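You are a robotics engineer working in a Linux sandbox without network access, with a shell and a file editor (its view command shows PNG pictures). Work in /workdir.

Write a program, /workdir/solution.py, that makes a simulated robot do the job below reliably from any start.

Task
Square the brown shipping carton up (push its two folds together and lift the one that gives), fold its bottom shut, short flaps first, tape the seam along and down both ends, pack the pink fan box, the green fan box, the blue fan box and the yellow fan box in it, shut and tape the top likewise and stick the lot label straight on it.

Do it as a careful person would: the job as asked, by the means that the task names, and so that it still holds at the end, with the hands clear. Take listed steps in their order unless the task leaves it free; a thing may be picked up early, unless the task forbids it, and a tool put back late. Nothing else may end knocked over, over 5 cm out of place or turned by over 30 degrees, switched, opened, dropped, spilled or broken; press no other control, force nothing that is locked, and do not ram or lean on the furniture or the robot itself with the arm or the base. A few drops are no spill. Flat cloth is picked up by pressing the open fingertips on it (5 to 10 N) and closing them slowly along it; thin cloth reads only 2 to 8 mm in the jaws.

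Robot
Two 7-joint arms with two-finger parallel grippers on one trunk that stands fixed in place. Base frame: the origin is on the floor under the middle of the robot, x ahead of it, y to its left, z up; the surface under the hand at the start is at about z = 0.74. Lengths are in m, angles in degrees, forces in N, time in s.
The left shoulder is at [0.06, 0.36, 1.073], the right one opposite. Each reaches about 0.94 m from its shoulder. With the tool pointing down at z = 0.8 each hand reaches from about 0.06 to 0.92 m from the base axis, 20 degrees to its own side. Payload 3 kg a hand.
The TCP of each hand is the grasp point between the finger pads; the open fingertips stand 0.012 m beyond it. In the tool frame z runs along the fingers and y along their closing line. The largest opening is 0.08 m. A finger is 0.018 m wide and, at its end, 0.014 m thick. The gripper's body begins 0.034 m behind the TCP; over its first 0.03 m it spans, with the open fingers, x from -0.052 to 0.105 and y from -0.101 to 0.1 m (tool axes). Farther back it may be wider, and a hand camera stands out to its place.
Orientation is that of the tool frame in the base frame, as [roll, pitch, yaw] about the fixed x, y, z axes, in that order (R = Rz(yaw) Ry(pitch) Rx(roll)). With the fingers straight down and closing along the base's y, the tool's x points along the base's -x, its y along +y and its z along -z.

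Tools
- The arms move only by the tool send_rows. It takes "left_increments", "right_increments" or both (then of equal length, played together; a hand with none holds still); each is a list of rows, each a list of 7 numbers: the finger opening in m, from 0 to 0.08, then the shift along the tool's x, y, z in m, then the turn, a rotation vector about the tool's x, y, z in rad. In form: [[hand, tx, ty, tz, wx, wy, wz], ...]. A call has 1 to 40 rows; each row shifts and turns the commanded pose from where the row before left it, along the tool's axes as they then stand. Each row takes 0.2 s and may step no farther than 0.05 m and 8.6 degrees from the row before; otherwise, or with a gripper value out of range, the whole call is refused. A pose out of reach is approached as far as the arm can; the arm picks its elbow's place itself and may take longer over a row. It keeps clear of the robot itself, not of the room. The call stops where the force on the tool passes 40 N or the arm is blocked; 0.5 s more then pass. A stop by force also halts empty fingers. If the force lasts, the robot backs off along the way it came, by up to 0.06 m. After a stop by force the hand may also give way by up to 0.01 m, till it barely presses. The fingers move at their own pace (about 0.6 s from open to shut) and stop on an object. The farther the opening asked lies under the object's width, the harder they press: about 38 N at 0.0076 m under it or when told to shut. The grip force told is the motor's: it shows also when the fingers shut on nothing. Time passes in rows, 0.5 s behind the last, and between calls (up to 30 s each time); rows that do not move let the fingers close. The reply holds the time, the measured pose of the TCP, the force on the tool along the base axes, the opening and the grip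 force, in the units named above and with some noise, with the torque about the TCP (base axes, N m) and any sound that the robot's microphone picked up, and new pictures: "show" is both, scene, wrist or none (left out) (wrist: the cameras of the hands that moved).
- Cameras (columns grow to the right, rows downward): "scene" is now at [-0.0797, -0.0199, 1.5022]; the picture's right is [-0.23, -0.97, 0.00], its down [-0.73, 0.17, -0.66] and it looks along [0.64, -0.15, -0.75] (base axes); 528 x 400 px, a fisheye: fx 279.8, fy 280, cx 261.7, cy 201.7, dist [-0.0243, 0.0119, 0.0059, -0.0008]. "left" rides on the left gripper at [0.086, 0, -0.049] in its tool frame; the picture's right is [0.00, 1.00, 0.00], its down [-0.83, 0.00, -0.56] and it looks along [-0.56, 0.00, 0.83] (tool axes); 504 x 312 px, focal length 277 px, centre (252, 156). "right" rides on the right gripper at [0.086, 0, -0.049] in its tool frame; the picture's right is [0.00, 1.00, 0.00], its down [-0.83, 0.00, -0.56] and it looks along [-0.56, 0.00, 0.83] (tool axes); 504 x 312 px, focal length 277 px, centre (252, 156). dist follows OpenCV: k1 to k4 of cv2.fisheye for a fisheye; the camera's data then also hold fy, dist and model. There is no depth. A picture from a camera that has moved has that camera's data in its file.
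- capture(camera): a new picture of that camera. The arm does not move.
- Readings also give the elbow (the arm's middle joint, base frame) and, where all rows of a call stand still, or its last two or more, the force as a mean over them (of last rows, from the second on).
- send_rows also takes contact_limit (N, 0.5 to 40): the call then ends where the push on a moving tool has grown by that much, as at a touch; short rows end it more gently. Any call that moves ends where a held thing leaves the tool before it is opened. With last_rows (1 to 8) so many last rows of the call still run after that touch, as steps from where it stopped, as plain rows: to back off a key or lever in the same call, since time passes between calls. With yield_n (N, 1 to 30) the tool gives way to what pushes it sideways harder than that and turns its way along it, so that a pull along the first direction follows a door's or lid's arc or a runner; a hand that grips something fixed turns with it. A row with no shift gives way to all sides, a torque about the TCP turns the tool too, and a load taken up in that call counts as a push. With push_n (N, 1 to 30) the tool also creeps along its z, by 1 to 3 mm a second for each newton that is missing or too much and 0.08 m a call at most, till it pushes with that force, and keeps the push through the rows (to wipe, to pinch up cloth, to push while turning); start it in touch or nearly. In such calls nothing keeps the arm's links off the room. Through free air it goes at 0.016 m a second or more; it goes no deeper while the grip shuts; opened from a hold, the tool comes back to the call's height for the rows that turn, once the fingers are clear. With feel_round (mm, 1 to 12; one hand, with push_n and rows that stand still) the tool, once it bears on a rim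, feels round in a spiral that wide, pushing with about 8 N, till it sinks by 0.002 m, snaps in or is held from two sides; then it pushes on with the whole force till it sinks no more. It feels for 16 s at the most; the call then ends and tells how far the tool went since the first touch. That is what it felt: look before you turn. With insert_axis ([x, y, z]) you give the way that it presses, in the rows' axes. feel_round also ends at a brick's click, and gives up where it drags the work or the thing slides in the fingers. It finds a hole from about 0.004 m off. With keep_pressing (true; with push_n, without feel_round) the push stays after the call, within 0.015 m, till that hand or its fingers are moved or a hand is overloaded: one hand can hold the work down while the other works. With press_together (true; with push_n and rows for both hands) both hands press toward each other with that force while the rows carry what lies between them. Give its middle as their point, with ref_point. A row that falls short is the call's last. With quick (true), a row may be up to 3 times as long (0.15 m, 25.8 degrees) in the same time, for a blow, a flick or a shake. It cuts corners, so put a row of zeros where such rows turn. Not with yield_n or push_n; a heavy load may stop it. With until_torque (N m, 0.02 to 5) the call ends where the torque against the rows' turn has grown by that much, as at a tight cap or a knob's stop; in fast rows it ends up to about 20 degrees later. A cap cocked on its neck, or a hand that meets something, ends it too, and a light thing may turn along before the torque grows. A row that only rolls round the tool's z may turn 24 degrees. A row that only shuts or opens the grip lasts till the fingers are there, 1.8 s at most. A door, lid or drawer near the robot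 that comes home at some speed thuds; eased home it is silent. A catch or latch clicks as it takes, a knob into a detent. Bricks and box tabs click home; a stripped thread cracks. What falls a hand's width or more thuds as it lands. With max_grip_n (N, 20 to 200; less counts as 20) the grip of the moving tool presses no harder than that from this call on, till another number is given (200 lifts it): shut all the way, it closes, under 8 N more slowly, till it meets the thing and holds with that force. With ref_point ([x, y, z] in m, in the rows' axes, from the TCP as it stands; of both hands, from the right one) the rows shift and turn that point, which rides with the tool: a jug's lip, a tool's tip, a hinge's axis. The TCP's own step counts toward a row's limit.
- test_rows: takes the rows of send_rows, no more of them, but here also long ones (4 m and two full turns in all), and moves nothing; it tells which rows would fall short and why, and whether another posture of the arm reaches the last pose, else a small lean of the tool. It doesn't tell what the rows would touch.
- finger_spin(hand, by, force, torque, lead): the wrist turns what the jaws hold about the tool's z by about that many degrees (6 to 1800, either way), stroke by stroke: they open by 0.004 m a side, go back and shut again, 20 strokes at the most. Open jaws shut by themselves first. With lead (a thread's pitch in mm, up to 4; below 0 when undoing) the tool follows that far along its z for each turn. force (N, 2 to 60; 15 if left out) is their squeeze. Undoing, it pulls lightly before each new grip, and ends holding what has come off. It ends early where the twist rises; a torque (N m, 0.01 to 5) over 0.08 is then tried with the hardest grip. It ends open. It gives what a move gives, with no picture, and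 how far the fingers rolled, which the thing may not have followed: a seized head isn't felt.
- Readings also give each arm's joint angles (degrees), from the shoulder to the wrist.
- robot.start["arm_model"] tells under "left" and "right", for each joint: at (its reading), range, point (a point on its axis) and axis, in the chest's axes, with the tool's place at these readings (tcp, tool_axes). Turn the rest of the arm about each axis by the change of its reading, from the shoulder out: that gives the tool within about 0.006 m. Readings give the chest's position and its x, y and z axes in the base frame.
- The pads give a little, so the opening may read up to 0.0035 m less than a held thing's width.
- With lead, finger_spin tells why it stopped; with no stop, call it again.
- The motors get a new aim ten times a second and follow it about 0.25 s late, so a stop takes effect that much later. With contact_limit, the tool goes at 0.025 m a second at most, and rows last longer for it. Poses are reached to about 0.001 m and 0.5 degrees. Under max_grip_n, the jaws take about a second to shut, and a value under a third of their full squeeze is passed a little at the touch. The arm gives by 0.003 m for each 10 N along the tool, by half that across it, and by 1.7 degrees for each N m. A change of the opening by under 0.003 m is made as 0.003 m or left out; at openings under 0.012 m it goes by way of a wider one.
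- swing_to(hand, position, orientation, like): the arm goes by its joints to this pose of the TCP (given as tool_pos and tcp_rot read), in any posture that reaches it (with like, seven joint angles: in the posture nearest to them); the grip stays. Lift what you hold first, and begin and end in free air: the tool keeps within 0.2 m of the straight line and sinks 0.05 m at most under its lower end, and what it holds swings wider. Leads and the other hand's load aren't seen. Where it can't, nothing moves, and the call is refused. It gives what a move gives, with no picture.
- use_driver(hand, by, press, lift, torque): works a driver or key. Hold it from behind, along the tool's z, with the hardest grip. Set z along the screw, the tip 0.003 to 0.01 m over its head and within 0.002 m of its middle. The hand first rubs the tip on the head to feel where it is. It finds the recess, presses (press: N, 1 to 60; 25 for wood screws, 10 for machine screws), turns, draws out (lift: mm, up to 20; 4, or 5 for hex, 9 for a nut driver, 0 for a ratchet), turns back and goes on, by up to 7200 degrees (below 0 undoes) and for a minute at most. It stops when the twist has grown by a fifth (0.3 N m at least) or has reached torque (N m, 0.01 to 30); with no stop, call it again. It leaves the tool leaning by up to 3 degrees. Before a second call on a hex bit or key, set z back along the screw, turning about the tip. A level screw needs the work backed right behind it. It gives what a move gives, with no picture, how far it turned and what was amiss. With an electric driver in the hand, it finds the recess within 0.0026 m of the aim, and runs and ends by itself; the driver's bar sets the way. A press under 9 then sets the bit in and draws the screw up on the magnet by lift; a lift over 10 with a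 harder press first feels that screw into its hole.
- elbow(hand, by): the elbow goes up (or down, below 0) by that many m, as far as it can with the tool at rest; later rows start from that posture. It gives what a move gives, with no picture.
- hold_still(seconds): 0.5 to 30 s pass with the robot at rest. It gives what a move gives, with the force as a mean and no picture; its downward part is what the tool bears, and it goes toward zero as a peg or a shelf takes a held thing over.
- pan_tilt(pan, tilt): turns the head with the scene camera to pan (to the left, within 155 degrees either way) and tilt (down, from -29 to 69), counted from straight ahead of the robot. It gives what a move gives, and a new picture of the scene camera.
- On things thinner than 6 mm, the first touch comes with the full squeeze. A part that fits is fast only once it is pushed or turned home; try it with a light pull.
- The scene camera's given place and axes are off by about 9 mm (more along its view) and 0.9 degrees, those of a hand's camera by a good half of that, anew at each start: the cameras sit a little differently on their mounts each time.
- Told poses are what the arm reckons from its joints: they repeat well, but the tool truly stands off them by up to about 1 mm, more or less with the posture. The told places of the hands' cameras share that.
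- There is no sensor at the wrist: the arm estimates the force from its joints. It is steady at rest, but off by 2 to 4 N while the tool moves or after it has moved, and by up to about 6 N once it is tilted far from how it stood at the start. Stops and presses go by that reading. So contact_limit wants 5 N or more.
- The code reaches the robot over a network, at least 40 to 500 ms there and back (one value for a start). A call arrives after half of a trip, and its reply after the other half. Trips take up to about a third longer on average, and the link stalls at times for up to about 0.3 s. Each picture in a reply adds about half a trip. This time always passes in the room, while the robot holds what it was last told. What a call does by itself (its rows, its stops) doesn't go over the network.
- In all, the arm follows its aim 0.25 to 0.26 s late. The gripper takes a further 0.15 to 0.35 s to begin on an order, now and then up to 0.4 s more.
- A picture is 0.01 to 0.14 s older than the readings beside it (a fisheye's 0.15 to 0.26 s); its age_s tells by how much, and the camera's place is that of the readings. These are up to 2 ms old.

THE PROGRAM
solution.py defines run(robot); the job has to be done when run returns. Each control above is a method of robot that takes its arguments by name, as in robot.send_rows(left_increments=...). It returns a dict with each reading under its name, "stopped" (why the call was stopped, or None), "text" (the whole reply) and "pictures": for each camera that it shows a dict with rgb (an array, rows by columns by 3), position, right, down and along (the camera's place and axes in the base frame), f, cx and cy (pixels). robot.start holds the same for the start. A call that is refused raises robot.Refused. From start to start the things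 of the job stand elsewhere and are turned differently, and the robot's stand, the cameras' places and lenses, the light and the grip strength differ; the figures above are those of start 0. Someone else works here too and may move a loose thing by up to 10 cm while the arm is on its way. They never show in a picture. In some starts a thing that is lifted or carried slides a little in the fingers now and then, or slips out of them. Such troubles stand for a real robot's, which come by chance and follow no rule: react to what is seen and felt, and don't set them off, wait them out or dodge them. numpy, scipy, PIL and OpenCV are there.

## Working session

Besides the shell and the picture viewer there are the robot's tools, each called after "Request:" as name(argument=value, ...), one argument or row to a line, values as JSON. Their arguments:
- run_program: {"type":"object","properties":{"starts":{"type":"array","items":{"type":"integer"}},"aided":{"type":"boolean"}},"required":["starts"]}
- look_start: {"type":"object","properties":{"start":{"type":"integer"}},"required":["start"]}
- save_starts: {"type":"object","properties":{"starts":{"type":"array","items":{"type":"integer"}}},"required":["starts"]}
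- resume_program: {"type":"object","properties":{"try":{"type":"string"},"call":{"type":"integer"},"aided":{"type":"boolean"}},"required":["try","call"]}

Start 0 reads:
clock: 0.0
left_tool_pos: [0.6442, 0.1188, 0.993]
left_tcp_rot: [-180.0, 0.0, -179.9]
left_contact_force: [0.0, 0.0, 0.0]
left_wrist_torque: [0.0, 0.0, 0.0]
left_opening: 0.0801
left_finger_force: 0.0
left_joint angles: [18.0, 18.8, 4.9, 105.2, -1.9, 56.1, 23.7]
left_elbow: [0.2279, 0.298, 1.346]
right_tool_pos: [0.499, -0.3812, 1.0592]
right_tcp_rot: [-180.0, 0.0, -179.9]
right_contact_force: [0.0, 0.0, 0.0]
right_wrist_torque: [0.0, 0.0, 0.0]
right_opening: 0.0801
right_finger_force: 0.1
right_joint angles: [-3.2, -17.8, 0.4, 139.7, 0.2, 58.2, -3.0]
right_elbow: [0.042, -0.3578, 1.3992]
chest position: [-0.0, -0.0001, 1.0731]
chest axes: [[1.0, 0.0004, 0.0], [-0.0004, 1.0, 0.0], [0.0, 0.0, 1.0]]
head pan, tilt: [-13.3, 48.7]
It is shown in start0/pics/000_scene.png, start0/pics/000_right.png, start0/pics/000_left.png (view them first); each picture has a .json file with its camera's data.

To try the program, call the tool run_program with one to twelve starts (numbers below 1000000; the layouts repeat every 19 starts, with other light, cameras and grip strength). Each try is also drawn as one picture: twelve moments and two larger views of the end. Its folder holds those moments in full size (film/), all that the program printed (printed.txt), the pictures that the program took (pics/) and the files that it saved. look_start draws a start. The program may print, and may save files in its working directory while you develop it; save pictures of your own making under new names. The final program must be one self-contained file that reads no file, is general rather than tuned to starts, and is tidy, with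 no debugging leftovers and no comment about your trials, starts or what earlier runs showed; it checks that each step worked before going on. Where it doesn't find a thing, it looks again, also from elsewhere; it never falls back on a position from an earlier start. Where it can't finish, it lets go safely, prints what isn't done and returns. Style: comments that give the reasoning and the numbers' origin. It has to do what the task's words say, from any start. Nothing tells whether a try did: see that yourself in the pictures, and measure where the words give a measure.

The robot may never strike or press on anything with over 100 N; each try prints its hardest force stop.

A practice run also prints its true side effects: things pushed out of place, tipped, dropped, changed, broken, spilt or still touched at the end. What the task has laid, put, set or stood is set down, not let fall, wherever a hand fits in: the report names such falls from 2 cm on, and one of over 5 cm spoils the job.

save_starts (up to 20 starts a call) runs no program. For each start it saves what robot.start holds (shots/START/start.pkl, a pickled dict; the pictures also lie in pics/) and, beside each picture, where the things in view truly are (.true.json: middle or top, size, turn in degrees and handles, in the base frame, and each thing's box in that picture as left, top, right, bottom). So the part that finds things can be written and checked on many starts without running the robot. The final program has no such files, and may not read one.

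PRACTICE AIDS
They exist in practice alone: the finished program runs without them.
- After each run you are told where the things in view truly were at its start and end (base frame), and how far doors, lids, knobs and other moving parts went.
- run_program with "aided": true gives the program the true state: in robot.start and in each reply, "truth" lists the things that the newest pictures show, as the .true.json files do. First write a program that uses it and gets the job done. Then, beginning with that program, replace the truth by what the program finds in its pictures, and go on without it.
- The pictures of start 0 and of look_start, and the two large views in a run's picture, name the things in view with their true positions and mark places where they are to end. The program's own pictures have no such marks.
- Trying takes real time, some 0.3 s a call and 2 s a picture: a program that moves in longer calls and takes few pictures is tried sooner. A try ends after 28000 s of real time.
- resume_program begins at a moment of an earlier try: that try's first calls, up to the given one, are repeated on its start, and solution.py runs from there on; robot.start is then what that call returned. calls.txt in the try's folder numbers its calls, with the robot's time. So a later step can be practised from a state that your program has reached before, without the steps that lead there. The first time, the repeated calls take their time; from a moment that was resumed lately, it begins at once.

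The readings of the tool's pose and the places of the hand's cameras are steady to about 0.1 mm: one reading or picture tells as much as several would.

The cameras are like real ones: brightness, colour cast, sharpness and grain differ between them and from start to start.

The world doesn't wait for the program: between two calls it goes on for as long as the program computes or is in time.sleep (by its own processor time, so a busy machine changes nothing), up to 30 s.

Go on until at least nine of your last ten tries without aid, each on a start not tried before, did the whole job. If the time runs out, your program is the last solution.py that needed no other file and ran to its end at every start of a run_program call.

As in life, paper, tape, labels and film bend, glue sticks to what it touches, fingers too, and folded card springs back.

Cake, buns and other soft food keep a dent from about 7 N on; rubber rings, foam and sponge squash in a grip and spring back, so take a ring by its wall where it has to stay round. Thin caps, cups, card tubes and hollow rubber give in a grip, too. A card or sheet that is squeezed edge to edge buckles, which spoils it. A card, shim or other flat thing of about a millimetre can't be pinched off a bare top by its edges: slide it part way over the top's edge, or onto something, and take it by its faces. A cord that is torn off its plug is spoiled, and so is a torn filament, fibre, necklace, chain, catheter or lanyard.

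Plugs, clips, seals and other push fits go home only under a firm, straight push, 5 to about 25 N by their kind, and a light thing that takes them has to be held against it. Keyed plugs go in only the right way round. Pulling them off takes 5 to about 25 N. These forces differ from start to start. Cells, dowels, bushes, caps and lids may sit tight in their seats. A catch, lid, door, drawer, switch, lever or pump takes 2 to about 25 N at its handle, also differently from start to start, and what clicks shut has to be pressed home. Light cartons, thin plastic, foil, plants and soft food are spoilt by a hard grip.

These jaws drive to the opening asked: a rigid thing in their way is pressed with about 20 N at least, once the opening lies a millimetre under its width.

```bash
cd /workdir; ls -laR . | head -100; cat start0/pics/*.json; nproc; free -g; python3 -V
```

```text
.:
total 16
drwxr-xr-x  4 agent agent 4096 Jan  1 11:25 .
drwxr-xr-x 22 root  root  4096 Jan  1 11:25 ..
drwxr-xr-x  2 agent agent 4096 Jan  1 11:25 pics
drwxr-xr-x  3 agent agent 4096 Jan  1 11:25 start0

./pics:
total 8
drwxr-xr-x 2 agent agent 4096 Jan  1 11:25 .
drwxr-xr-x 4 agent agent 4096 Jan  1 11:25 ..

./start0:
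total 12
drwxr-xr-x 3 agent agent 4096 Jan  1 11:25 .
drwxr-xr-x 4 agent agent 4096 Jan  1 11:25 ..
drwxr-xr-x 2 agent agent 4096 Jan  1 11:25 pics

./start0/pics:
total 812
drwxr-xr-x 2 agent agent   4096 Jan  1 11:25 .
drwxr-xr-x 3 agent agent   4096 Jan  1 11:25 ..
-rw-r--r-- 1 agent agent    195 Jan  1  1970 000_left.json
-rw-r--r-- 1 agent agent 198072 Jan  1  1970 000_left.png
-rw-r--r-- 1 agent agent    196 Jan  1  1970 000_right.json
-rw-r--r-- 1 agent agent 256818 Jan  1  1970 000_right.png
-rw-r--r-- 1 agent agent    278 Jan  1  1970 000_scene.json
-rw-r--r-- 1 agent agent 351406 Jan  1  1970 000_scene.png
{"position": [0.5584, 0.1192, 1.0415], "right": [-0.0011, 1.0, 0.0012], "down": [0.8272, 0.0003, 0.5619], "along": [0.5619, 0.0016, -0.8272], "f": 276.8, "cx": 252.0, "cy": 156.0, "age_s": 0.045}{"position": [0.4128, -0.3816, 1.1083], "right": [-0.0013, 1.0, 0.0011], "down": [0.8276, 0.0004, 0.5612], "along": [0.5612, 0.0016, -0.8277], "f": 276.8, "cx": 252.0, "cy": 156.0, "age_s": 0.021}{"position": [-0.0797, -0.0199, 1.5022], "right": [-0.2292, -0.9734, 0.0], "down": [-0.7315, 0.1723, -0.6597], "along": [0.6421, -0.1512, -0.7515], "f": 279.8, "cx": 261.7, "cy": 201.7, "fy": 280.0, "dist": [-0.0243, 0.0119, 0.0059, -0.0008], "model": "fisheye", "age_s": 0.191}2
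               total        used        free      shared  buff/cache   available
Mem:               3           0           3           0           0           3
Swap:              0           0           0
Python 3.13.15
```

View /workdir/start0/pics/000_scene.png

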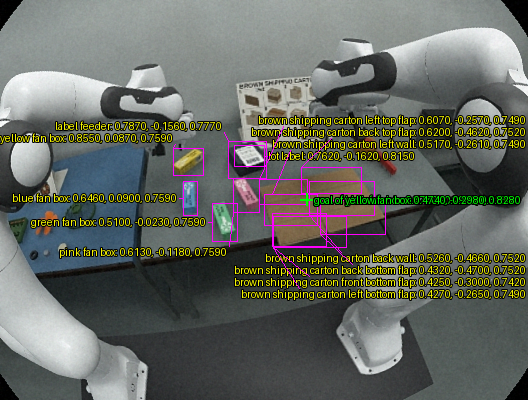

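View /workdir/start0/pics/000_right.png

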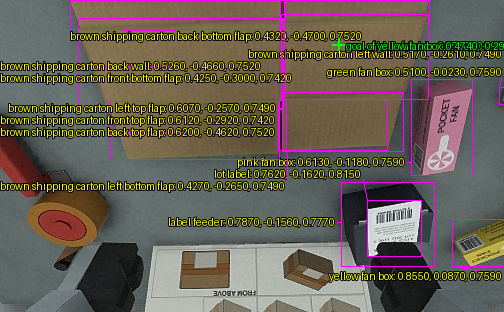

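View /workdir/start0/pics/000_left.png

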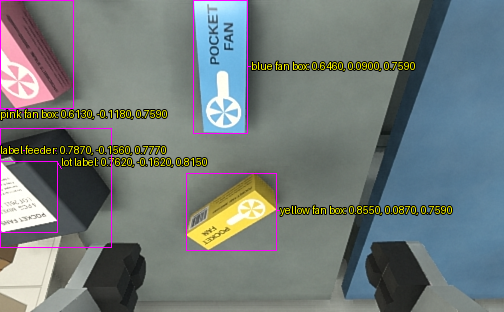

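Request:
save_starts(
  starts=[0,1,2,3,4,5,6,7,8,9,10,11,12,13,14,15,16,17,18],
)

```text
shots/0: start.pkl, pics/000_scene.true.json, pics/000_right.true.json, pics/000_left.true.json
shots/1: start.pkl, pics/000_scene.true.json, pics/000_right.true.json, pics/000_left.true.json
shots/2: start.pkl, pics/000_scene.true.json, pics/000_right.true.json, pics/000_left.true.json
shots/3: start.pkl, pics/000_scene.true.json, pics/000_right.true.json, pics/000_left.true.json
shots/4: start.pkl, pics/000_scene.true.json, pics/000_right.true.json, pics/000_left.true.json
shots/5: start.pkl, pics/000_scene.true.json, pics/000_right.true.json, pics/000_left.true.json
shots/6: start.pkl, pics/000_scene.true.json, pics/000_right.true.json, pics/000_left.true.json
shots/7: start.pkl, pics/000_scene.true.json, pics/000_right.true.json, pics/000_left.true.json
shots/8: start.pkl, pics/000_scene.true.json, pics/000_right.true.json, pics/000_left.true.json
shots/9: start.pkl, pics/000_scene.true.json, pics/000_right.true.json, pics/000_left.true.json
shots/10: start.pkl, pics/000_scene.true.json, pics/000_right.true.json, pics/000_left.true.json
shots/11: start.pkl, pics/000_scene.true.json, pics/000_right.true.json, pics/000_left.true.json
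shots/12: start.pkl, pics/000_scene.true.json, pics/000_right.true.json, pics/000_left.true.json
shots/13: start.pkl, pics/000_scene.true.json, pics/000_right.true.json, pics/000_left.true.json
shots/14: start.pkl, pics/000_scene.true.json, pics/000_right.true.json, pics/000_left.true.json
shots/15: start.pkl, pics/000_scene.true.json, pics/000_right.true.json, pics/000_left.true.json
shots/16: start.pkl, pics/000_scene.true.json, pics/000_right.true.json, pics/000_left.true.json
shots/17: start.pkl, pics/000_scene.true.json, pics/000_right.true.json, pics/000_left.true.json
shots/18: start.pkl, pics/000_scene.true.json, pics/000_right.true.json, pics/000_left.true.json
```

Request:
look_start(
  start=1,
)

```text
clock: 0.0
left_tool_pos: [0.5519, 0.2151, 1.0538]
left_tcp_rot: [-180.0, 0.0, 180.0]
left_contact_force: [0.0, 0.0, 0.0]
left_wrist_torque: [0.0, 0.0, 0.0]
left_opening: 0.08
left_finger_force: 0.1
left_joint angles: [11.4, -4.8, 4.9, 126.9, 0.5, 57.9, 16.1]
left_elbow: [0.1131, 0.3421, 1.3951]
right_tool_pos: [0.6307, -0.2298, 1.0547]
right_tcp_rot: [-180.0, 0.0, -179.9]
right_contact_force: [0.0, 0.0, 0.0]
right_wrist_torque: [0.0, 0.0, 0.0]
right_opening: 0.08
right_finger_force: 0.1
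right_joint angles: [8.4, 7.2, 4.7, 111.8, -0.7, 61.0, 13.3]
right_elbow: [0.1792, -0.3357, 1.3762]
chest position: [-0.0, -0.0, 1.073]
chest axes: [[1.0, 0.0004, 0.0], [-0.0004, 1.0, 0.0], [0.0, 0.0, 1.0]]
head pan, tilt: [0.7, 37.5]
pictures: runs/002_start1/pics/000_scene.png, runs/002_start1/pics/000_right.png, runs/002_start1/pics/000_left.png
```

```bash
cd /workdir; cat shots/0/pics/000_scene.true.json; echo; python3 -c "
import pickle
d=pickle.load(open('shots/0/start.pkl','rb'))
for k,v in d.items():
    if k!='pictures': print(k,':',v)
for k,v in d['pictures'].items(): print(k,{a:(b if a!='rgb' else b.shape) for a,b in v.items()})
"; ls shots/0/pics
```

```text
{"time_s": 0.0, "things": [{"name": "pink fan box", "centre": [0.613, -0.118, 0.759], "size": [0.13, 0.045, 0.038], "yaw": -167.0, "tilt": 0, "foot_top_z": [0.74, 0.778], "box": [233, 178, 259, 212]}, {"name": "brown shipping carton inside", "top": [0.474, -0.298, 0.828], "size": [0.228, 0.158], "yaw": -88.0}, {"name": "green fan box", "centre": [0.51, -0.023, 0.759], "size": [0.13, 0.045, 0.038], "yaw": 9.0, "tilt": 0, "foot_top_z": [0.74, 0.778], "box": [212, 203, 237, 241]}, {"name": "blue fan box", "centre": [0.646, 0.09, 0.759], "size": [0.13, 0.045, 0.038], "yaw": 178.0, "tilt": 0, "foot_top_z": [0.74, 0.778], "box": [183, 181, 197, 215]}, {"name": "yellow fan box", "centre": [0.855, 0.087, 0.759], "size": [0.13, 0.045, 0.038], "yaw": -49.0, "tilt": 0, "foot_top_z": [0.74, 0.778], "box": [173, 148, 203, 175]}, {"name": "lot label", "centre": [0.762, -0.162, 0.815], "size": [0.076, 0.114, 0.0], "yaw": -75.0, "tilt": 0, "foot_top_z": [0.814, 0.816], "box": [234, 145, 264, 166]}, {"name": "brown shipping carton back wall", "centre": [0.526, -0.466, 0.752], "moves": "turns", "axis": [-1.0, -0.04, 0.0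], "pivot": [0.531, -0.586, 0.75], "now": 178.0, "shut_open": [90.0, 0.0], "box": [309, 181, 374, 215]}, {"name": "brown shipping carton back bottom flap", "centre": [0.432, -0.47, 0.752], "handles": [[0.399, -0.511, 0.752]], "moves": "turns", "axis": [0.04, -1.0, 0.0], "pivot": [0.475, -0.468, 0.752], "now": 0.0, "shut_open": [90.0, 0.0], "box": [320, 200, 385, 234]}, {"name": "brown shipping carton left wall", "centre": [0.517, -0.261, 0.749], "moves": "turns", "axis": [-1.0, -0.04, 0.0], "pivot": [0.521, -0.346, 0.75], "now": 2.0, "shut_open": [90.0, 0.0], "box": [264, 194, 317, 225]}, {"name": "brown shipping carton front bottom flap", "centre": [0.425, -0.3, 0.742], "handles": [[0.388, -0.263, 0.742]], "moves": "turns", "axis": [-0.04, 1.0, 0.0], "pivot": [0.468, -0.298, 0.742], "now": 0.0, "shut_open": [90.0, 0.0], "box": [273, 216, 346, 247]}, {"name": "brown shipping carton left bottom flap", "centre": [0.427, -0.265, 0.749], "handles": [[0.394, -0.294, 0.75]], "moves": "turns", "axis": [0.04, -1.0, 0.03], "pivot": [0.47, -0.263, 0.749], "now": 0.0, "shut_open": [90.0, 0.0], "box": [272, 213, 326, 246]}, {"name": "brown shipping carton back top flap", "centre": [0.62, -0.462, 0.752], "handles": [[0.654, -0.46, 0.752]], "moves": "turns", "axis": [-0.04, 1.0, 0.0], "pivot": [0.576, -0.464, 0.752], "now": 0.0, "shut_open": [90.0, 0.0], "box": [301, 167, 361, 193]}, {"name": "brown shipping carton front top flap", "centre": [0.612, -0.292, 0.742], "handles": [[0.647, -0.291, 0.742]], "moves": "turns", "axis": [0.04, -1.0, 0.0], "pivot": [0.569, -0.294, 0.742], "now": 0.0, "shut_open": [90.0, 0.0]}, {"name": "brown shipping carton left top flap", "centre": [0.607, -0.257, 0.749], "handles": [[0.642, -0.256, 0.749]], "moves": "turns", "axis": [-0.04, 1.0, -0.03], "pivot":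 [0.564, -0.259, 0.749], "now": 0.0, "shut_open": [90.0, 0.0], "box": [259, 179, 307, 204]}, {"name": "label feeder", "centre": [0.787, -0.156, 0.777], "size": [0.12, 0.118, 0.075], "yaw": -75.0, "tilt": 0, "foot_top_z": [0.74, 0.815], "box": [228, 141, 266, 178]}]}
stopped : None
text : clock: 0.0
left_tool_pos: [0.6442, 0.1188, 0.993]
left_tcp_rot: [-180.0, 0.0, -179.9]
left_contact_force: [0.0, 0.0, 0.0]
left_wrist_torque: [0.0, 0.0, 0.0]
left_opening: 0.0801
left_finger_force: 0.0
left_joint angles: [18.0, 18.8, 4.9, 105.2, -1.9, 56.1, 23.7]
left_elbow: [0.2279, 0.298, 1.346]
right_tool_pos: [0.499, -0.3812, 1.0592]
right_tcp_rot: [-180.0, 0.0, -179.9]
right_contact_force: [0.0, 0.0, 0.0]
right_wrist_torque: [0.0, 0.0, 0.0]
right_opening: 0.0801
right_finger_force: 0.1
right_joint angles: [-3.2, -17.8, 0.4, 139.7, 0.2, 58.2, -3.0]
right_elbow: [0.042, -0.3578, 1.3992]
chest position: [-0.0, -0.0001, 1.0731]
chest axes: [[1.0, 0.0004, 0.0], [-0.0004, 1.0, 0.0], [0.0, 0.0, 1.0]]
head pan, tilt: [-13.3, 48.7]
clock : 0.0
left_tool_pos : [0.6442, 0.1188, 0.993]
left_tcp_rot : [-180.0, 0.0, -179.9]
left_contact_force : [0.0, 0.0, 0.0]
left_wrist_torque : [0.0, 0.0, 0.0]
left_opening : 0.0801
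left_finger_force : 0.0
left_joint angles : [18.0, 18.8, 4.9, 105.2, -1.9, 56.1, 23.7]
left_elbow : [0.2279, 0.298, 1.346]
right_tool_pos : [0.499, -0.3812, 1.0592]
right_tcp_rot : [-180.0, 0.0, -179.9]
right_contact_force : [0.0, 0.0, 0.0]
right_wrist_torque : [0.0, 0.0, 0.0]
right_opening : 0.0801
right_finger_force : 0.1
right_joint angles : [-3.2, -17.8, 0.4, 139.7, 0.2, 58.2, -3.0]
right_elbow : [0.042, -0.3578, 1.3992]
chest position : [-0.0, -0.0001, 1.0731]
chest axes : [[1.0, 0.0004, 0.0], [-0.0004, 1.0, 0.0], [0.0, 0.0, 1.0]]
head pan, tilt : [-13.3, 48.7]
arm_model : {'left': {'at': [17.98, 18.77, 4.91, 105.19, -1.91, 56.1, 23.72], 'range': [[-164.0, 164.0], [-99.0, 99.0], [-164.0, 164.0], [6.0, 174.0], [-164.0, 164.0], [-33.0, 179.0], [-209.0, 119.0]], 'point': [[0.06, 0.36, 0.0], [0.06, 0.36, 0.0], [0.1567, 0.3286, 0.2992], [0.2286, 0.2979, 0.2727], [0.5637, 0.1538, 0.1271], [0.5637, 0.1538, 0.1271], [0.6443, 0.1185, 0.0201]], 'axis': [[0.0, 0.0, -1.0], [0.3086, 0.9512, 0.0], [-0.3061, 0.0993, -0.9468], [0.3846, 0.9227, -0.0276], [-0.7602, 0.3335, 0.5576], [0.4018, 0.9157, 0.0001], [-0.0003, 0.0, 1.0]], 'slides': [False, False, False, False, False, False, False], 'tcp': [0.6443, 0.1185, -0.0799], 'tool_axes': [[-1.0, -0.0005, -0.0003], [-0.0005, 1.0, 0.0], [0.0003, 0.0, -1.0]]}, 'right': {'at': [-3.24, -17.81, 0.42, 139.68, 0.17, 58.18, -2.96], 'range': [[-164.0, 164.0], [-99.0, 99.0], [-164.0, 164.0], [6.0, 174.0], [-164.0, 164.0], [-33.0, 179.0], [-209.0, 119.0]], 'point': [[0.06, -0.36, 0.0], [0.06, -0.36, 0.0], [-0.0365, -0.3545, 0.3009], [0.042, -0.3584, 0.3261], [0.4112, -0.377, 0.1934], [0.4112, -0.377, 0.1934], [0.499, -0.3814, 0.0863]], 'axis': [[0.0, 0.0, 1.0], [0.0565, 0.9984, 0.0], [-0.3054, 0.0173, 0.9521], [0.0495, 0.9988, -0.0023], [0.8482, -0.0432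, -0.528], [0.051, 0.9987, 0.0002], [-0.0008, 0.0003, -1.0]], 'slides': [False, False, False, False, False, False, False], 'tcp': [0.4989, -0.3814, -0.0137], 'tool_axes': [[-1.0, -0.0007, 0.0008], [-0.0007, 1.0, 0.0003], [-0.0008, 0.0003, -1.0]]}}
scene {'position': array([-0.0797, -0.0199,  1.5022]), 'right': array([-0.2292, -0.9734,  0.    ]), 'down': array([-0.7315,  0.1723, -0.6597]), 'along': array([ 0.6421, -0.1512, -0.7515]), 'f': 279.8, 'cx': 261.7, 'cy': 201.7, 'fy': 280.0, 'dist': array([-0.0243,  0.0119,  0.0059, -0.0008]), 'model': 'fisheye', 'age_s': 0.191, 'rgb': (400, 528, 3)}
right {'position': array([ 0.4128, -0.3816,  1.1083]), 'right': array([-0.0013,  1.    ,  0.0011]), 'down': array([8.276e-01, 4.000e-04, 5.612e-01]), 'along': array([ 0.5612,  0.0016, -0.8277]), 'f': 276.8, 'cx': 252.0, 'cy': 156.0, 'age_s': 0.021, 'rgb': (312, 504, 3)}
left {'position': array([0.5584, 0.1192, 1.0415]), 'right': array([-0.0011,  1.    ,  0.0012]), 'down': array([8.272e-01, 3.000e-04, 5.619e-01]), 'along': array([ 0.5619,  0.0016, -0.8272]), 'f': 276.8, 'cx': 252.0, 'cy': 156.0, 'age_s': 0.045, 'rgb': (312, 504, 3)}
000_left.json
000_left.png
000_left.true.json
000_right.json
000_right.png
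000_right.true.json
000_scene.json
000_scene.png
000_scene.true.json
```

View /workdir/runs/002_start1/pics/000_scene.png

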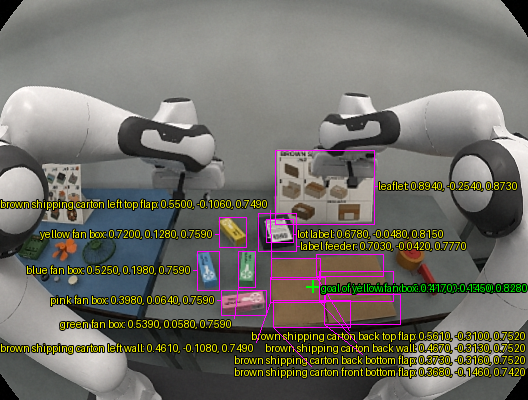

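```bash
cd /workdir; mkdir -p v; cat > mont.py <<'E'
import pickle, numpy as np, cv2, json
ims=[]
for s in range(19):
    d=pickle.load(open(f'shots/{s}/start.pkl','rb'))
    im=d['pictures']['scene']['rgb'].copy()
    cv2.putText(im,str(s),(5,20),0,0.7,(255,255,0),2)
    ims.append(im)
ims.append(ims[0]*0)
for k in range(0,20,6):
    g=ims[k:k+6]
    while len(g)<6: g.append(ims[0]*0)
    m=np.vstack([np.hstack(g[:3]),np.hstack(g[3:])])
    cv2.imwrite(f'v/m{k//6}.png',m[:,:,::-1])
for s in range(19):
    T={}
    for c in ['scene','left','right']:
        for t in json.load(open(f'shots/{s}/pics/000_{c}.true.json'))['things']: T[t['name']]=t
    print(s)
    for n,t in T.items():
        if 'flap' in n or 'wall' in n: continue
        print('   ',n,t.get('centre',t.get('top')),t.get('size'),t.get('yaw'),t.get('handles',''))
E
python3 mont.py
```

```text
0
    pink fan box [0.613, -0.118, 0.759] [0.13, 0.045, 0.038] -167.0 
    brown shipping carton inside [0.474, -0.298, 0.828] [0.228, 0.158] -88.0 
    green fan box [0.51, -0.023, 0.759] [0.13, 0.045, 0.038] 9.0 
    blue fan box [0.646, 0.09, 0.759] [0.13, 0.045, 0.038] 178.0 
    yellow fan box [0.855, 0.087, 0.759] [0.13, 0.045, 0.038] -49.0 
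    lot label [0.762, -0.162, 0.815] [0.076, 0.114, 0.0] -75.0 
    label feeder [0.787, -0.156, 0.777] [0.12, 0.118, 0.075] -75.0 
1
    brown shipping carton [0.462, -0.144, 0.742] [0.24, 0.101, 0.004] -88.0 
    pink fan box [0.398, 0.064, 0.759] [0.13, 0.045, 0.038] 102.0 
    brown shipping carton inside [0.417, -0.145, 0.828] [0.228, 0.158] -88.0 
    green fan box [0.539, 0.058, 0.759] [0.13, 0.045, 0.038] -1.0 
    blue fan box [0.525, 0.198, 0.759] [0.13, 0.045, 0.038] 21.0 
    yellow fan box [0.72, 0.128, 0.759] [0.13, 0.045, 0.038] -143.0 
    lot label [0.678, -0.048, 0.815] [0.076, 0.114, 0.0] -76.0 
    label feeder [0.703, -0.042, 0.777] [0.12, 0.118, 0.075] -76.0 
    leaflet [0.894, -0.254, 0.873] [0.42, 0.193, 0.265] -88.0 
2
    pink fan box [0.568, -0.053, 0.759] [0.13, 0.045, 0.038] 172.0 
    brown shipping carton inside [0.656, -0.262, 0.828] [0.228, 0.158] -89.0 
    green fan box [0.562, 0.035, 0.759] [0.13, 0.045, 0.038] -10.0 
    blue fan box [0.626, 0.207, 0.759] [0.13, 0.045, 0.038] -40.0 
    yellow fan box [0.84, 0.187, 0.759] [0.13, 0.045, 0.038] -49.0 
    lot label [0.775, 0.003, 0.815] [0.076, 0.114, 0.0] -65.0 
    label feeder [0.799, 0.013, 0.777] [0.12, 0.118, 0.075] -65.0 
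    leaflet [0.987, -0.401, 0.873] [0.42, 0.193, 0.265] -90.0 
3
    pink fan box [0.436, 0.089, 0.759] [0.13, 0.045, 0.038] 3.0 
    brown shipping carton inside [0.468, -0.108, 0.828] [0.228, 0.158] -93.0 
    green fan box [0.597, 0.103, 0.759] [0.13, 0.045, 0.038] -99.0 
    blue fan box [0.509, 0.209, 0.759] [0.13, 0.045, 0.038] 102.0 
    yellow fan box [0.648, 0.31, 0.759] [0.13, 0.045, 0.038] 150.0 
    lot label [0.684, 0.078, 0.815] [0.076, 0.114, 0.0] -84.0 
    label feeder [0.71, 0.081, 0.777] [0.12, 0.118, 0.075] -84.0 
    leaflet [0.892, -0.296, 0.873] [0.42, 0.193, 0.265] -87.0 
4
    brown shipping carton [0.545, -0.085, 0.742] [0.24, 0.101, 0.004] -90.0 
    pink fan box [0.51, 0.115, 0.759] [0.13, 0.045, 0.038] 0.0 
    brown shipping carton inside [0.5, -0.085, 0.828] [0.228, 0.158] -90.0 
    green fan box [0.643, 0.307, 0.759] [0.13, 0.045, 0.038] 76.0 
    blue fan box [0.512, 0.334, 0.759] [0.13, 0.045, 0.038] 163.0 
    yellow fan box [0.744, 0.33, 0.759] [0.13, 0.045, 0.038] -110.0 
    lot label [0.695, 0.13, 0.815] [0.076, 0.114, 0.0] -90.0 
    label feeder [0.721, 0.13, 0.777] [0.12, 0.118, 0.075] -90.0 
5
    brown shipping carton [0.683, -0.138, 0.742] [0.24, 0.101, 0.004] -107.0 
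    pink fan box [0.56, 0.051, 0.759] [0.13, 0.045, 0.038] -16.0 
    brown shipping carton inside [0.64, -0.124, 0.828] [0.228, 0.158] -107.0 
    green fan box [0.669, 0.159, 0.759] [0.13, 0.045, 0.038] 3.0 
    blue fan box [0.654, 0.298, 0.759] [0.13, 0.045, 0.038] -6.0 
    yellow fan box [0.814, 0.331, 0.759] [0.13, 0.045, 0.038] -134.0 
    lot label [0.814, 0.098, 0.815] [0.076, 0.114, 0.0] -79.0 
    label feeder [0.839, 0.103, 0.777] [0.12, 0.118, 0.075] -79.0 
6
    brown shipping carton [0.674, -0.175, 0.742] [0.24, 0.101, 0.004] -61.0 
    pink fan box [0.647, 0.042, 0.759] [0.13, 0.045, 0.038] 21.0 
    brown shipping carton inside [0.636, -0.197, 0.828] [0.228, 0.158] -61.0 
    green fan box [0.615, 0.167, 0.759] [0.13, 0.045, 0.038] 146.0 
    blue fan box [0.621, 0.345, 0.759] [0.13, 0.045, 0.038] 123.0 
    yellow fan box [0.858, 0.215, 0.759] [0.13, 0.045, 0.038] -4.0 
    lot label [0.799, 0.079, 0.815] [0.076, 0.114, 0.0] -115.0 
    label feeder [0.823, 0.068, 0.777] [0.12, 0.118, 0.075] -115.0 
7
    brown shipping carton [0.562, -0.307, 0.742] [0.24, 0.101, 0.004] -83.0 
    pink fan box [0.53, -0.119, 0.759] [0.13, 0.045, 0.038] 0.0 
    brown shipping carton inside [0.517, -0.312, 0.828] [0.228, 0.158] -83.0 
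    green fan box [0.544, 0.019, 0.759] [0.13, 0.045, 0.038] -157.0 
    blue fan box [0.561, 0.169, 0.759] [0.13, 0.045, 0.038] -159.0 
    yellow fan box [0.765, 0.082, 0.759] [0.13, 0.045, 0.038] -47.0 
    lot label [0.745, -0.101, 0.815] [0.076, 0.114, 0.0] -64.0 
    label feeder [0.768, -0.089, 0.777] [0.12, 0.118, 0.075] -64.0 
8
    brown shipping carton [0.637, -0.301, 0.742] [0.24, 0.101, 0.004] -75.0 
    pink fan box [0.654, -0.112, 0.759] [0.13, 0.045, 0.038] -179.0 
    brown shipping carton inside [0.594, -0.313, 0.828] [0.228, 0.158] -75.0 
    green fan box [0.506, -0.037, 0.759] [0.13, 0.045, 0.038] -13.0 
    blue fan box [0.622, 0.087, 0.759] [0.13, 0.045, 0.038] -164.0 
    yellow fan box [0.821, 0.072, 0.759] [0.13, 0.045, 0.038] -160.0 
    lot label [0.786, -0.105, 0.815] [0.076, 0.114, 0.0] -74.0 
    red tape gun [0.686, -0.677, 0.769] [0.307, 0.125, 0.058] -3.0 [[0.591, -0.69, 0.769]]
9
    brown shipping carton [0.595, -0.135, 0.742] [0.24, 0.101, 0.004] -90.0 
    pink fan box [0.56, 0.065, 0.759] [0.13, 0.045, 0.038] 0.0 
    brown shipping carton inside [0.55, -0.135, 0.828] [0.228, 0.158] -90.0 
    green fan box [0.56, 0.143, 0.759] [0.13, 0.045, 0.038] 2.0 
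    blue fan box [0.563, 0.295, 0.759] [0.13, 0.045, 0.038] -121.0 
    yellow fan box [0.692, 0.221, 0.759] [0.13, 0.045, 0.038] 57.0 
    lot label [0.745, 0.08, 0.815] [0.076, 0.114, 0.0] -90.0 
    label feeder [0.771, 0.08, 0.777] [0.12, 0.118, 0.075] -90.0 
10
    brown shipping carton [0.604, -0.265, 0.742] [0.24, 0.101, 0.004] -100.0 
    pink fan box [0.534, -0.033, 0.759] [0.13, 0.045, 0.038] 8.0 
    brown shipping carton inside [0.56, -0.258, 0.828] [0.228, 0.158] -100.0 
    green fan box [0.661, 0.0, 0.759] [0.13, 0.045, 0.038] -80.0 
    blue fan box [0.557, 0.18, 0.759] [0.13, 0.045, 0.038] 121.0 
    yellow fan box [0.754, 0.171, 0.759] [0.13, 0.045, 0.038] -128.0 
    lot label [0.773, -0.068, 0.815] [0.076, 0.114, 0.0] -107.0 
    label feeder [0.798, -0.076, 0.777] [0.12, 0.118, 0.075] -107.0 
11
    brown shipping carton [0.556, -0.142, 0.742] [0.24, 0.101, 0.004] -72.0 
    pink fan box [0.527, 0.043, 0.759] [0.13, 0.045, 0.038] 14.0 
    brown shipping carton inside [0.513, -0.155, 0.829] [0.228, 0.158] -72.0 
    green fan box [0.532, 0.174, 0.759] [0.13, 0.045, 0.038] -177.0 
    blue fan box [0.536, 0.272, 0.759] [0.13, 0.045, 0.038] -157.0 
    yellow fan box [0.693, 0.316, 0.759] [0.13, 0.045, 0.038] -75.0 
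    lot label [0.727, 0.063, 0.815] [0.076, 0.114, 0.0] -76.0 
    red tape gun [0.599, -0.503, 0.769] [0.307, 0.125, 0.058] 24.0 [[0.521, -0.557, 0.769]]
12
    pink fan box [0.439, 0.101, 0.759] [0.13, 0.045, 0.038] 125.0 
    brown shipping carton inside [0.43, -0.242, 0.828] [0.228, 0.158] -73.0 
    green fan box [0.473, -0.032, 0.759] [0.13, 0.045, 0.038] -13.0 
    blue fan box [0.6, 0.217, 0.759] [0.13, 0.045, 0.038] -1.0 
    yellow fan box [0.758, 0.126, 0.759] [0.13, 0.045, 0.038] -173.0 
    lot label [0.706, -0.045, 0.815] [0.076, 0.114, 0.0] -118.0 
    label feeder [0.729, -0.057, 0.777] [0.12, 0.118, 0.075] -118.0 
13
    brown shipping carton [0.595, -0.17, 0.742] [0.24, 0.101, 0.004] -85.0 
    pink fan box [0.484, 0.046, 0.759] [0.13, 0.045, 0.038] 6.0 
    brown shipping carton inside [0.551, -0.173, 0.828] [0.228, 0.158] -85.0 
    green fan box [0.468, 0.144, 0.759] [0.13, 0.045, 0.038] -6.0 
    blue fan box [0.523, 0.286, 0.759] [0.13, 0.045, 0.038] -111.0 
    yellow fan box [0.699, 0.214, 0.759] [0.13, 0.045, 0.038] 10.0 
    lot label [0.683, 0.089, 0.815] [0.076, 0.114, 0.0] -79.0 
    leaflet [0.898, -0.366, 0.873] [0.42, 0.193, 0.265] -98.0 
14
    pink fan box [0.593, 0.056, 0.759] [0.13, 0.045, 0.038] 149.0 
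    brown shipping carton inside [0.55, -0.135, 0.828] [0.228, 0.158] -90.0 
    green fan box [0.796, 0.265, 0.759] [0.13, 0.045, 0.038] -15.0 
    blue fan box [0.485, 0.261, 0.759] [0.13, 0.045, 0.038] -62.0 
    yellow fan box [0.62, 0.31, 0.759] [0.13, 0.045, 0.038] 162.0 
    lot label [0.745, 0.08, 0.815] [0.076, 0.114, 0.0] -90.0 
    label feeder [0.771, 0.08, 0.777] [0.12, 0.118, 0.075] -90.0 
    leaflet [0.989, -0.25, 0.873] [0.42, 0.193, 0.265] -90.0 
15
    brown shipping carton [0.591, -0.253, 0.742] [0.24, 0.101, 0.004] -81.0 
    pink fan box [0.693, -0.043, 0.759] [0.13, 0.045, 0.038] -171.0 
    brown shipping carton inside [0.547, -0.259, 0.828] [0.228, 0.158] -81.0 
    green fan box [0.694, 0.048, 0.759] [0.13, 0.045, 0.038] 1.0 
    blue fan box [0.597, 0.21, 0.759] [0.13, 0.045, 0.038] 145.0 
    yellow fan box [0.845, 0.184, 0.759] [0.13, 0.045, 0.038] 107.0 
    lot label [0.833, -0.04, 0.815] [0.076, 0.114, 0.0] -94.0 
16
    pink fan box [0.431, 0.01, 0.759] [0.13, 0.045, 0.038] -11.0 
    brown shipping carton inside [0.451, -0.217, 0.828] [0.228, 0.158] -4.0 
    green fan box [0.467, 0.1, 0.759] [0.13, 0.045, 0.038] 6.0 
    blue fan box [0.566, 0.188, 0.759] [0.13, 0.045, 0.038] -166.0 
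    yellow fan box [0.808, 0.132, 0.759] [0.13, 0.045, 0.038] -78.0 
    lot label [0.616, 0.031, 0.815] [0.076, 0.114, 0.0] -78.0 
    label feeder [0.642, 0.037, 0.777] [0.12, 0.118, 0.075] -78.0 
    red tape gun [0.5, -0.541, 0.769] [0.307, 0.125, 0.058] 9.0 [[0.41, -0.572, 0.769]]
17
    brown shipping carton [0.63, -0.227, 0.742] [0.24, 0.101, 0.004] -88.0 
    pink fan box [0.515, -0.002, 0.759] [0.13, 0.045, 0.038] 30.0 
    brown shipping carton inside [0.585, -0.229, 0.828] [0.228, 0.158] -88.0 
    green fan box [0.585, 0.135, 0.759] [0.13, 0.045, 0.038] -2.0 
    blue fan box [0.63, 0.252, 0.759] [0.13, 0.045, 0.038] 162.0 
    yellow fan box [0.833, 0.141, 0.759] [0.13, 0.045, 0.038] -14.0 
    lot label [0.761, -0.011, 0.815] [0.076, 0.114, 0.0] -116.0 
    label feeder [0.785, -0.022, 0.777] [0.12, 0.118, 0.075] -116.0 
18
    brown shipping carton [0.631, -0.178, 0.742] [0.24, 0.101, 0.004] -60.0 
    pink fan box [0.566, 0.045, 0.759] [0.13, 0.045, 0.038] -25.0 
    brown shipping carton inside [0.592, -0.2, 0.828] [0.228, 0.158] -60.0 
    green fan box [0.572, 0.186, 0.759] [0.13, 0.045, 0.038] 179.0 
    blue fan box [0.604, 0.329, 0.759] [0.13, 0.045, 0.038] 153.0 
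    yellow fan box [0.815, 0.27, 0.759] [0.13, 0.045, 0.038] -42.0 
    lot label [0.81, 0.062, 0.815] [0.076, 0.114, 0.0] -72.0 
    red tape gun [0.693, -0.548, 0.769] [0.307, 0.125, 0.058] 19.0 [[0.61, -0.594, 0.769]]
```

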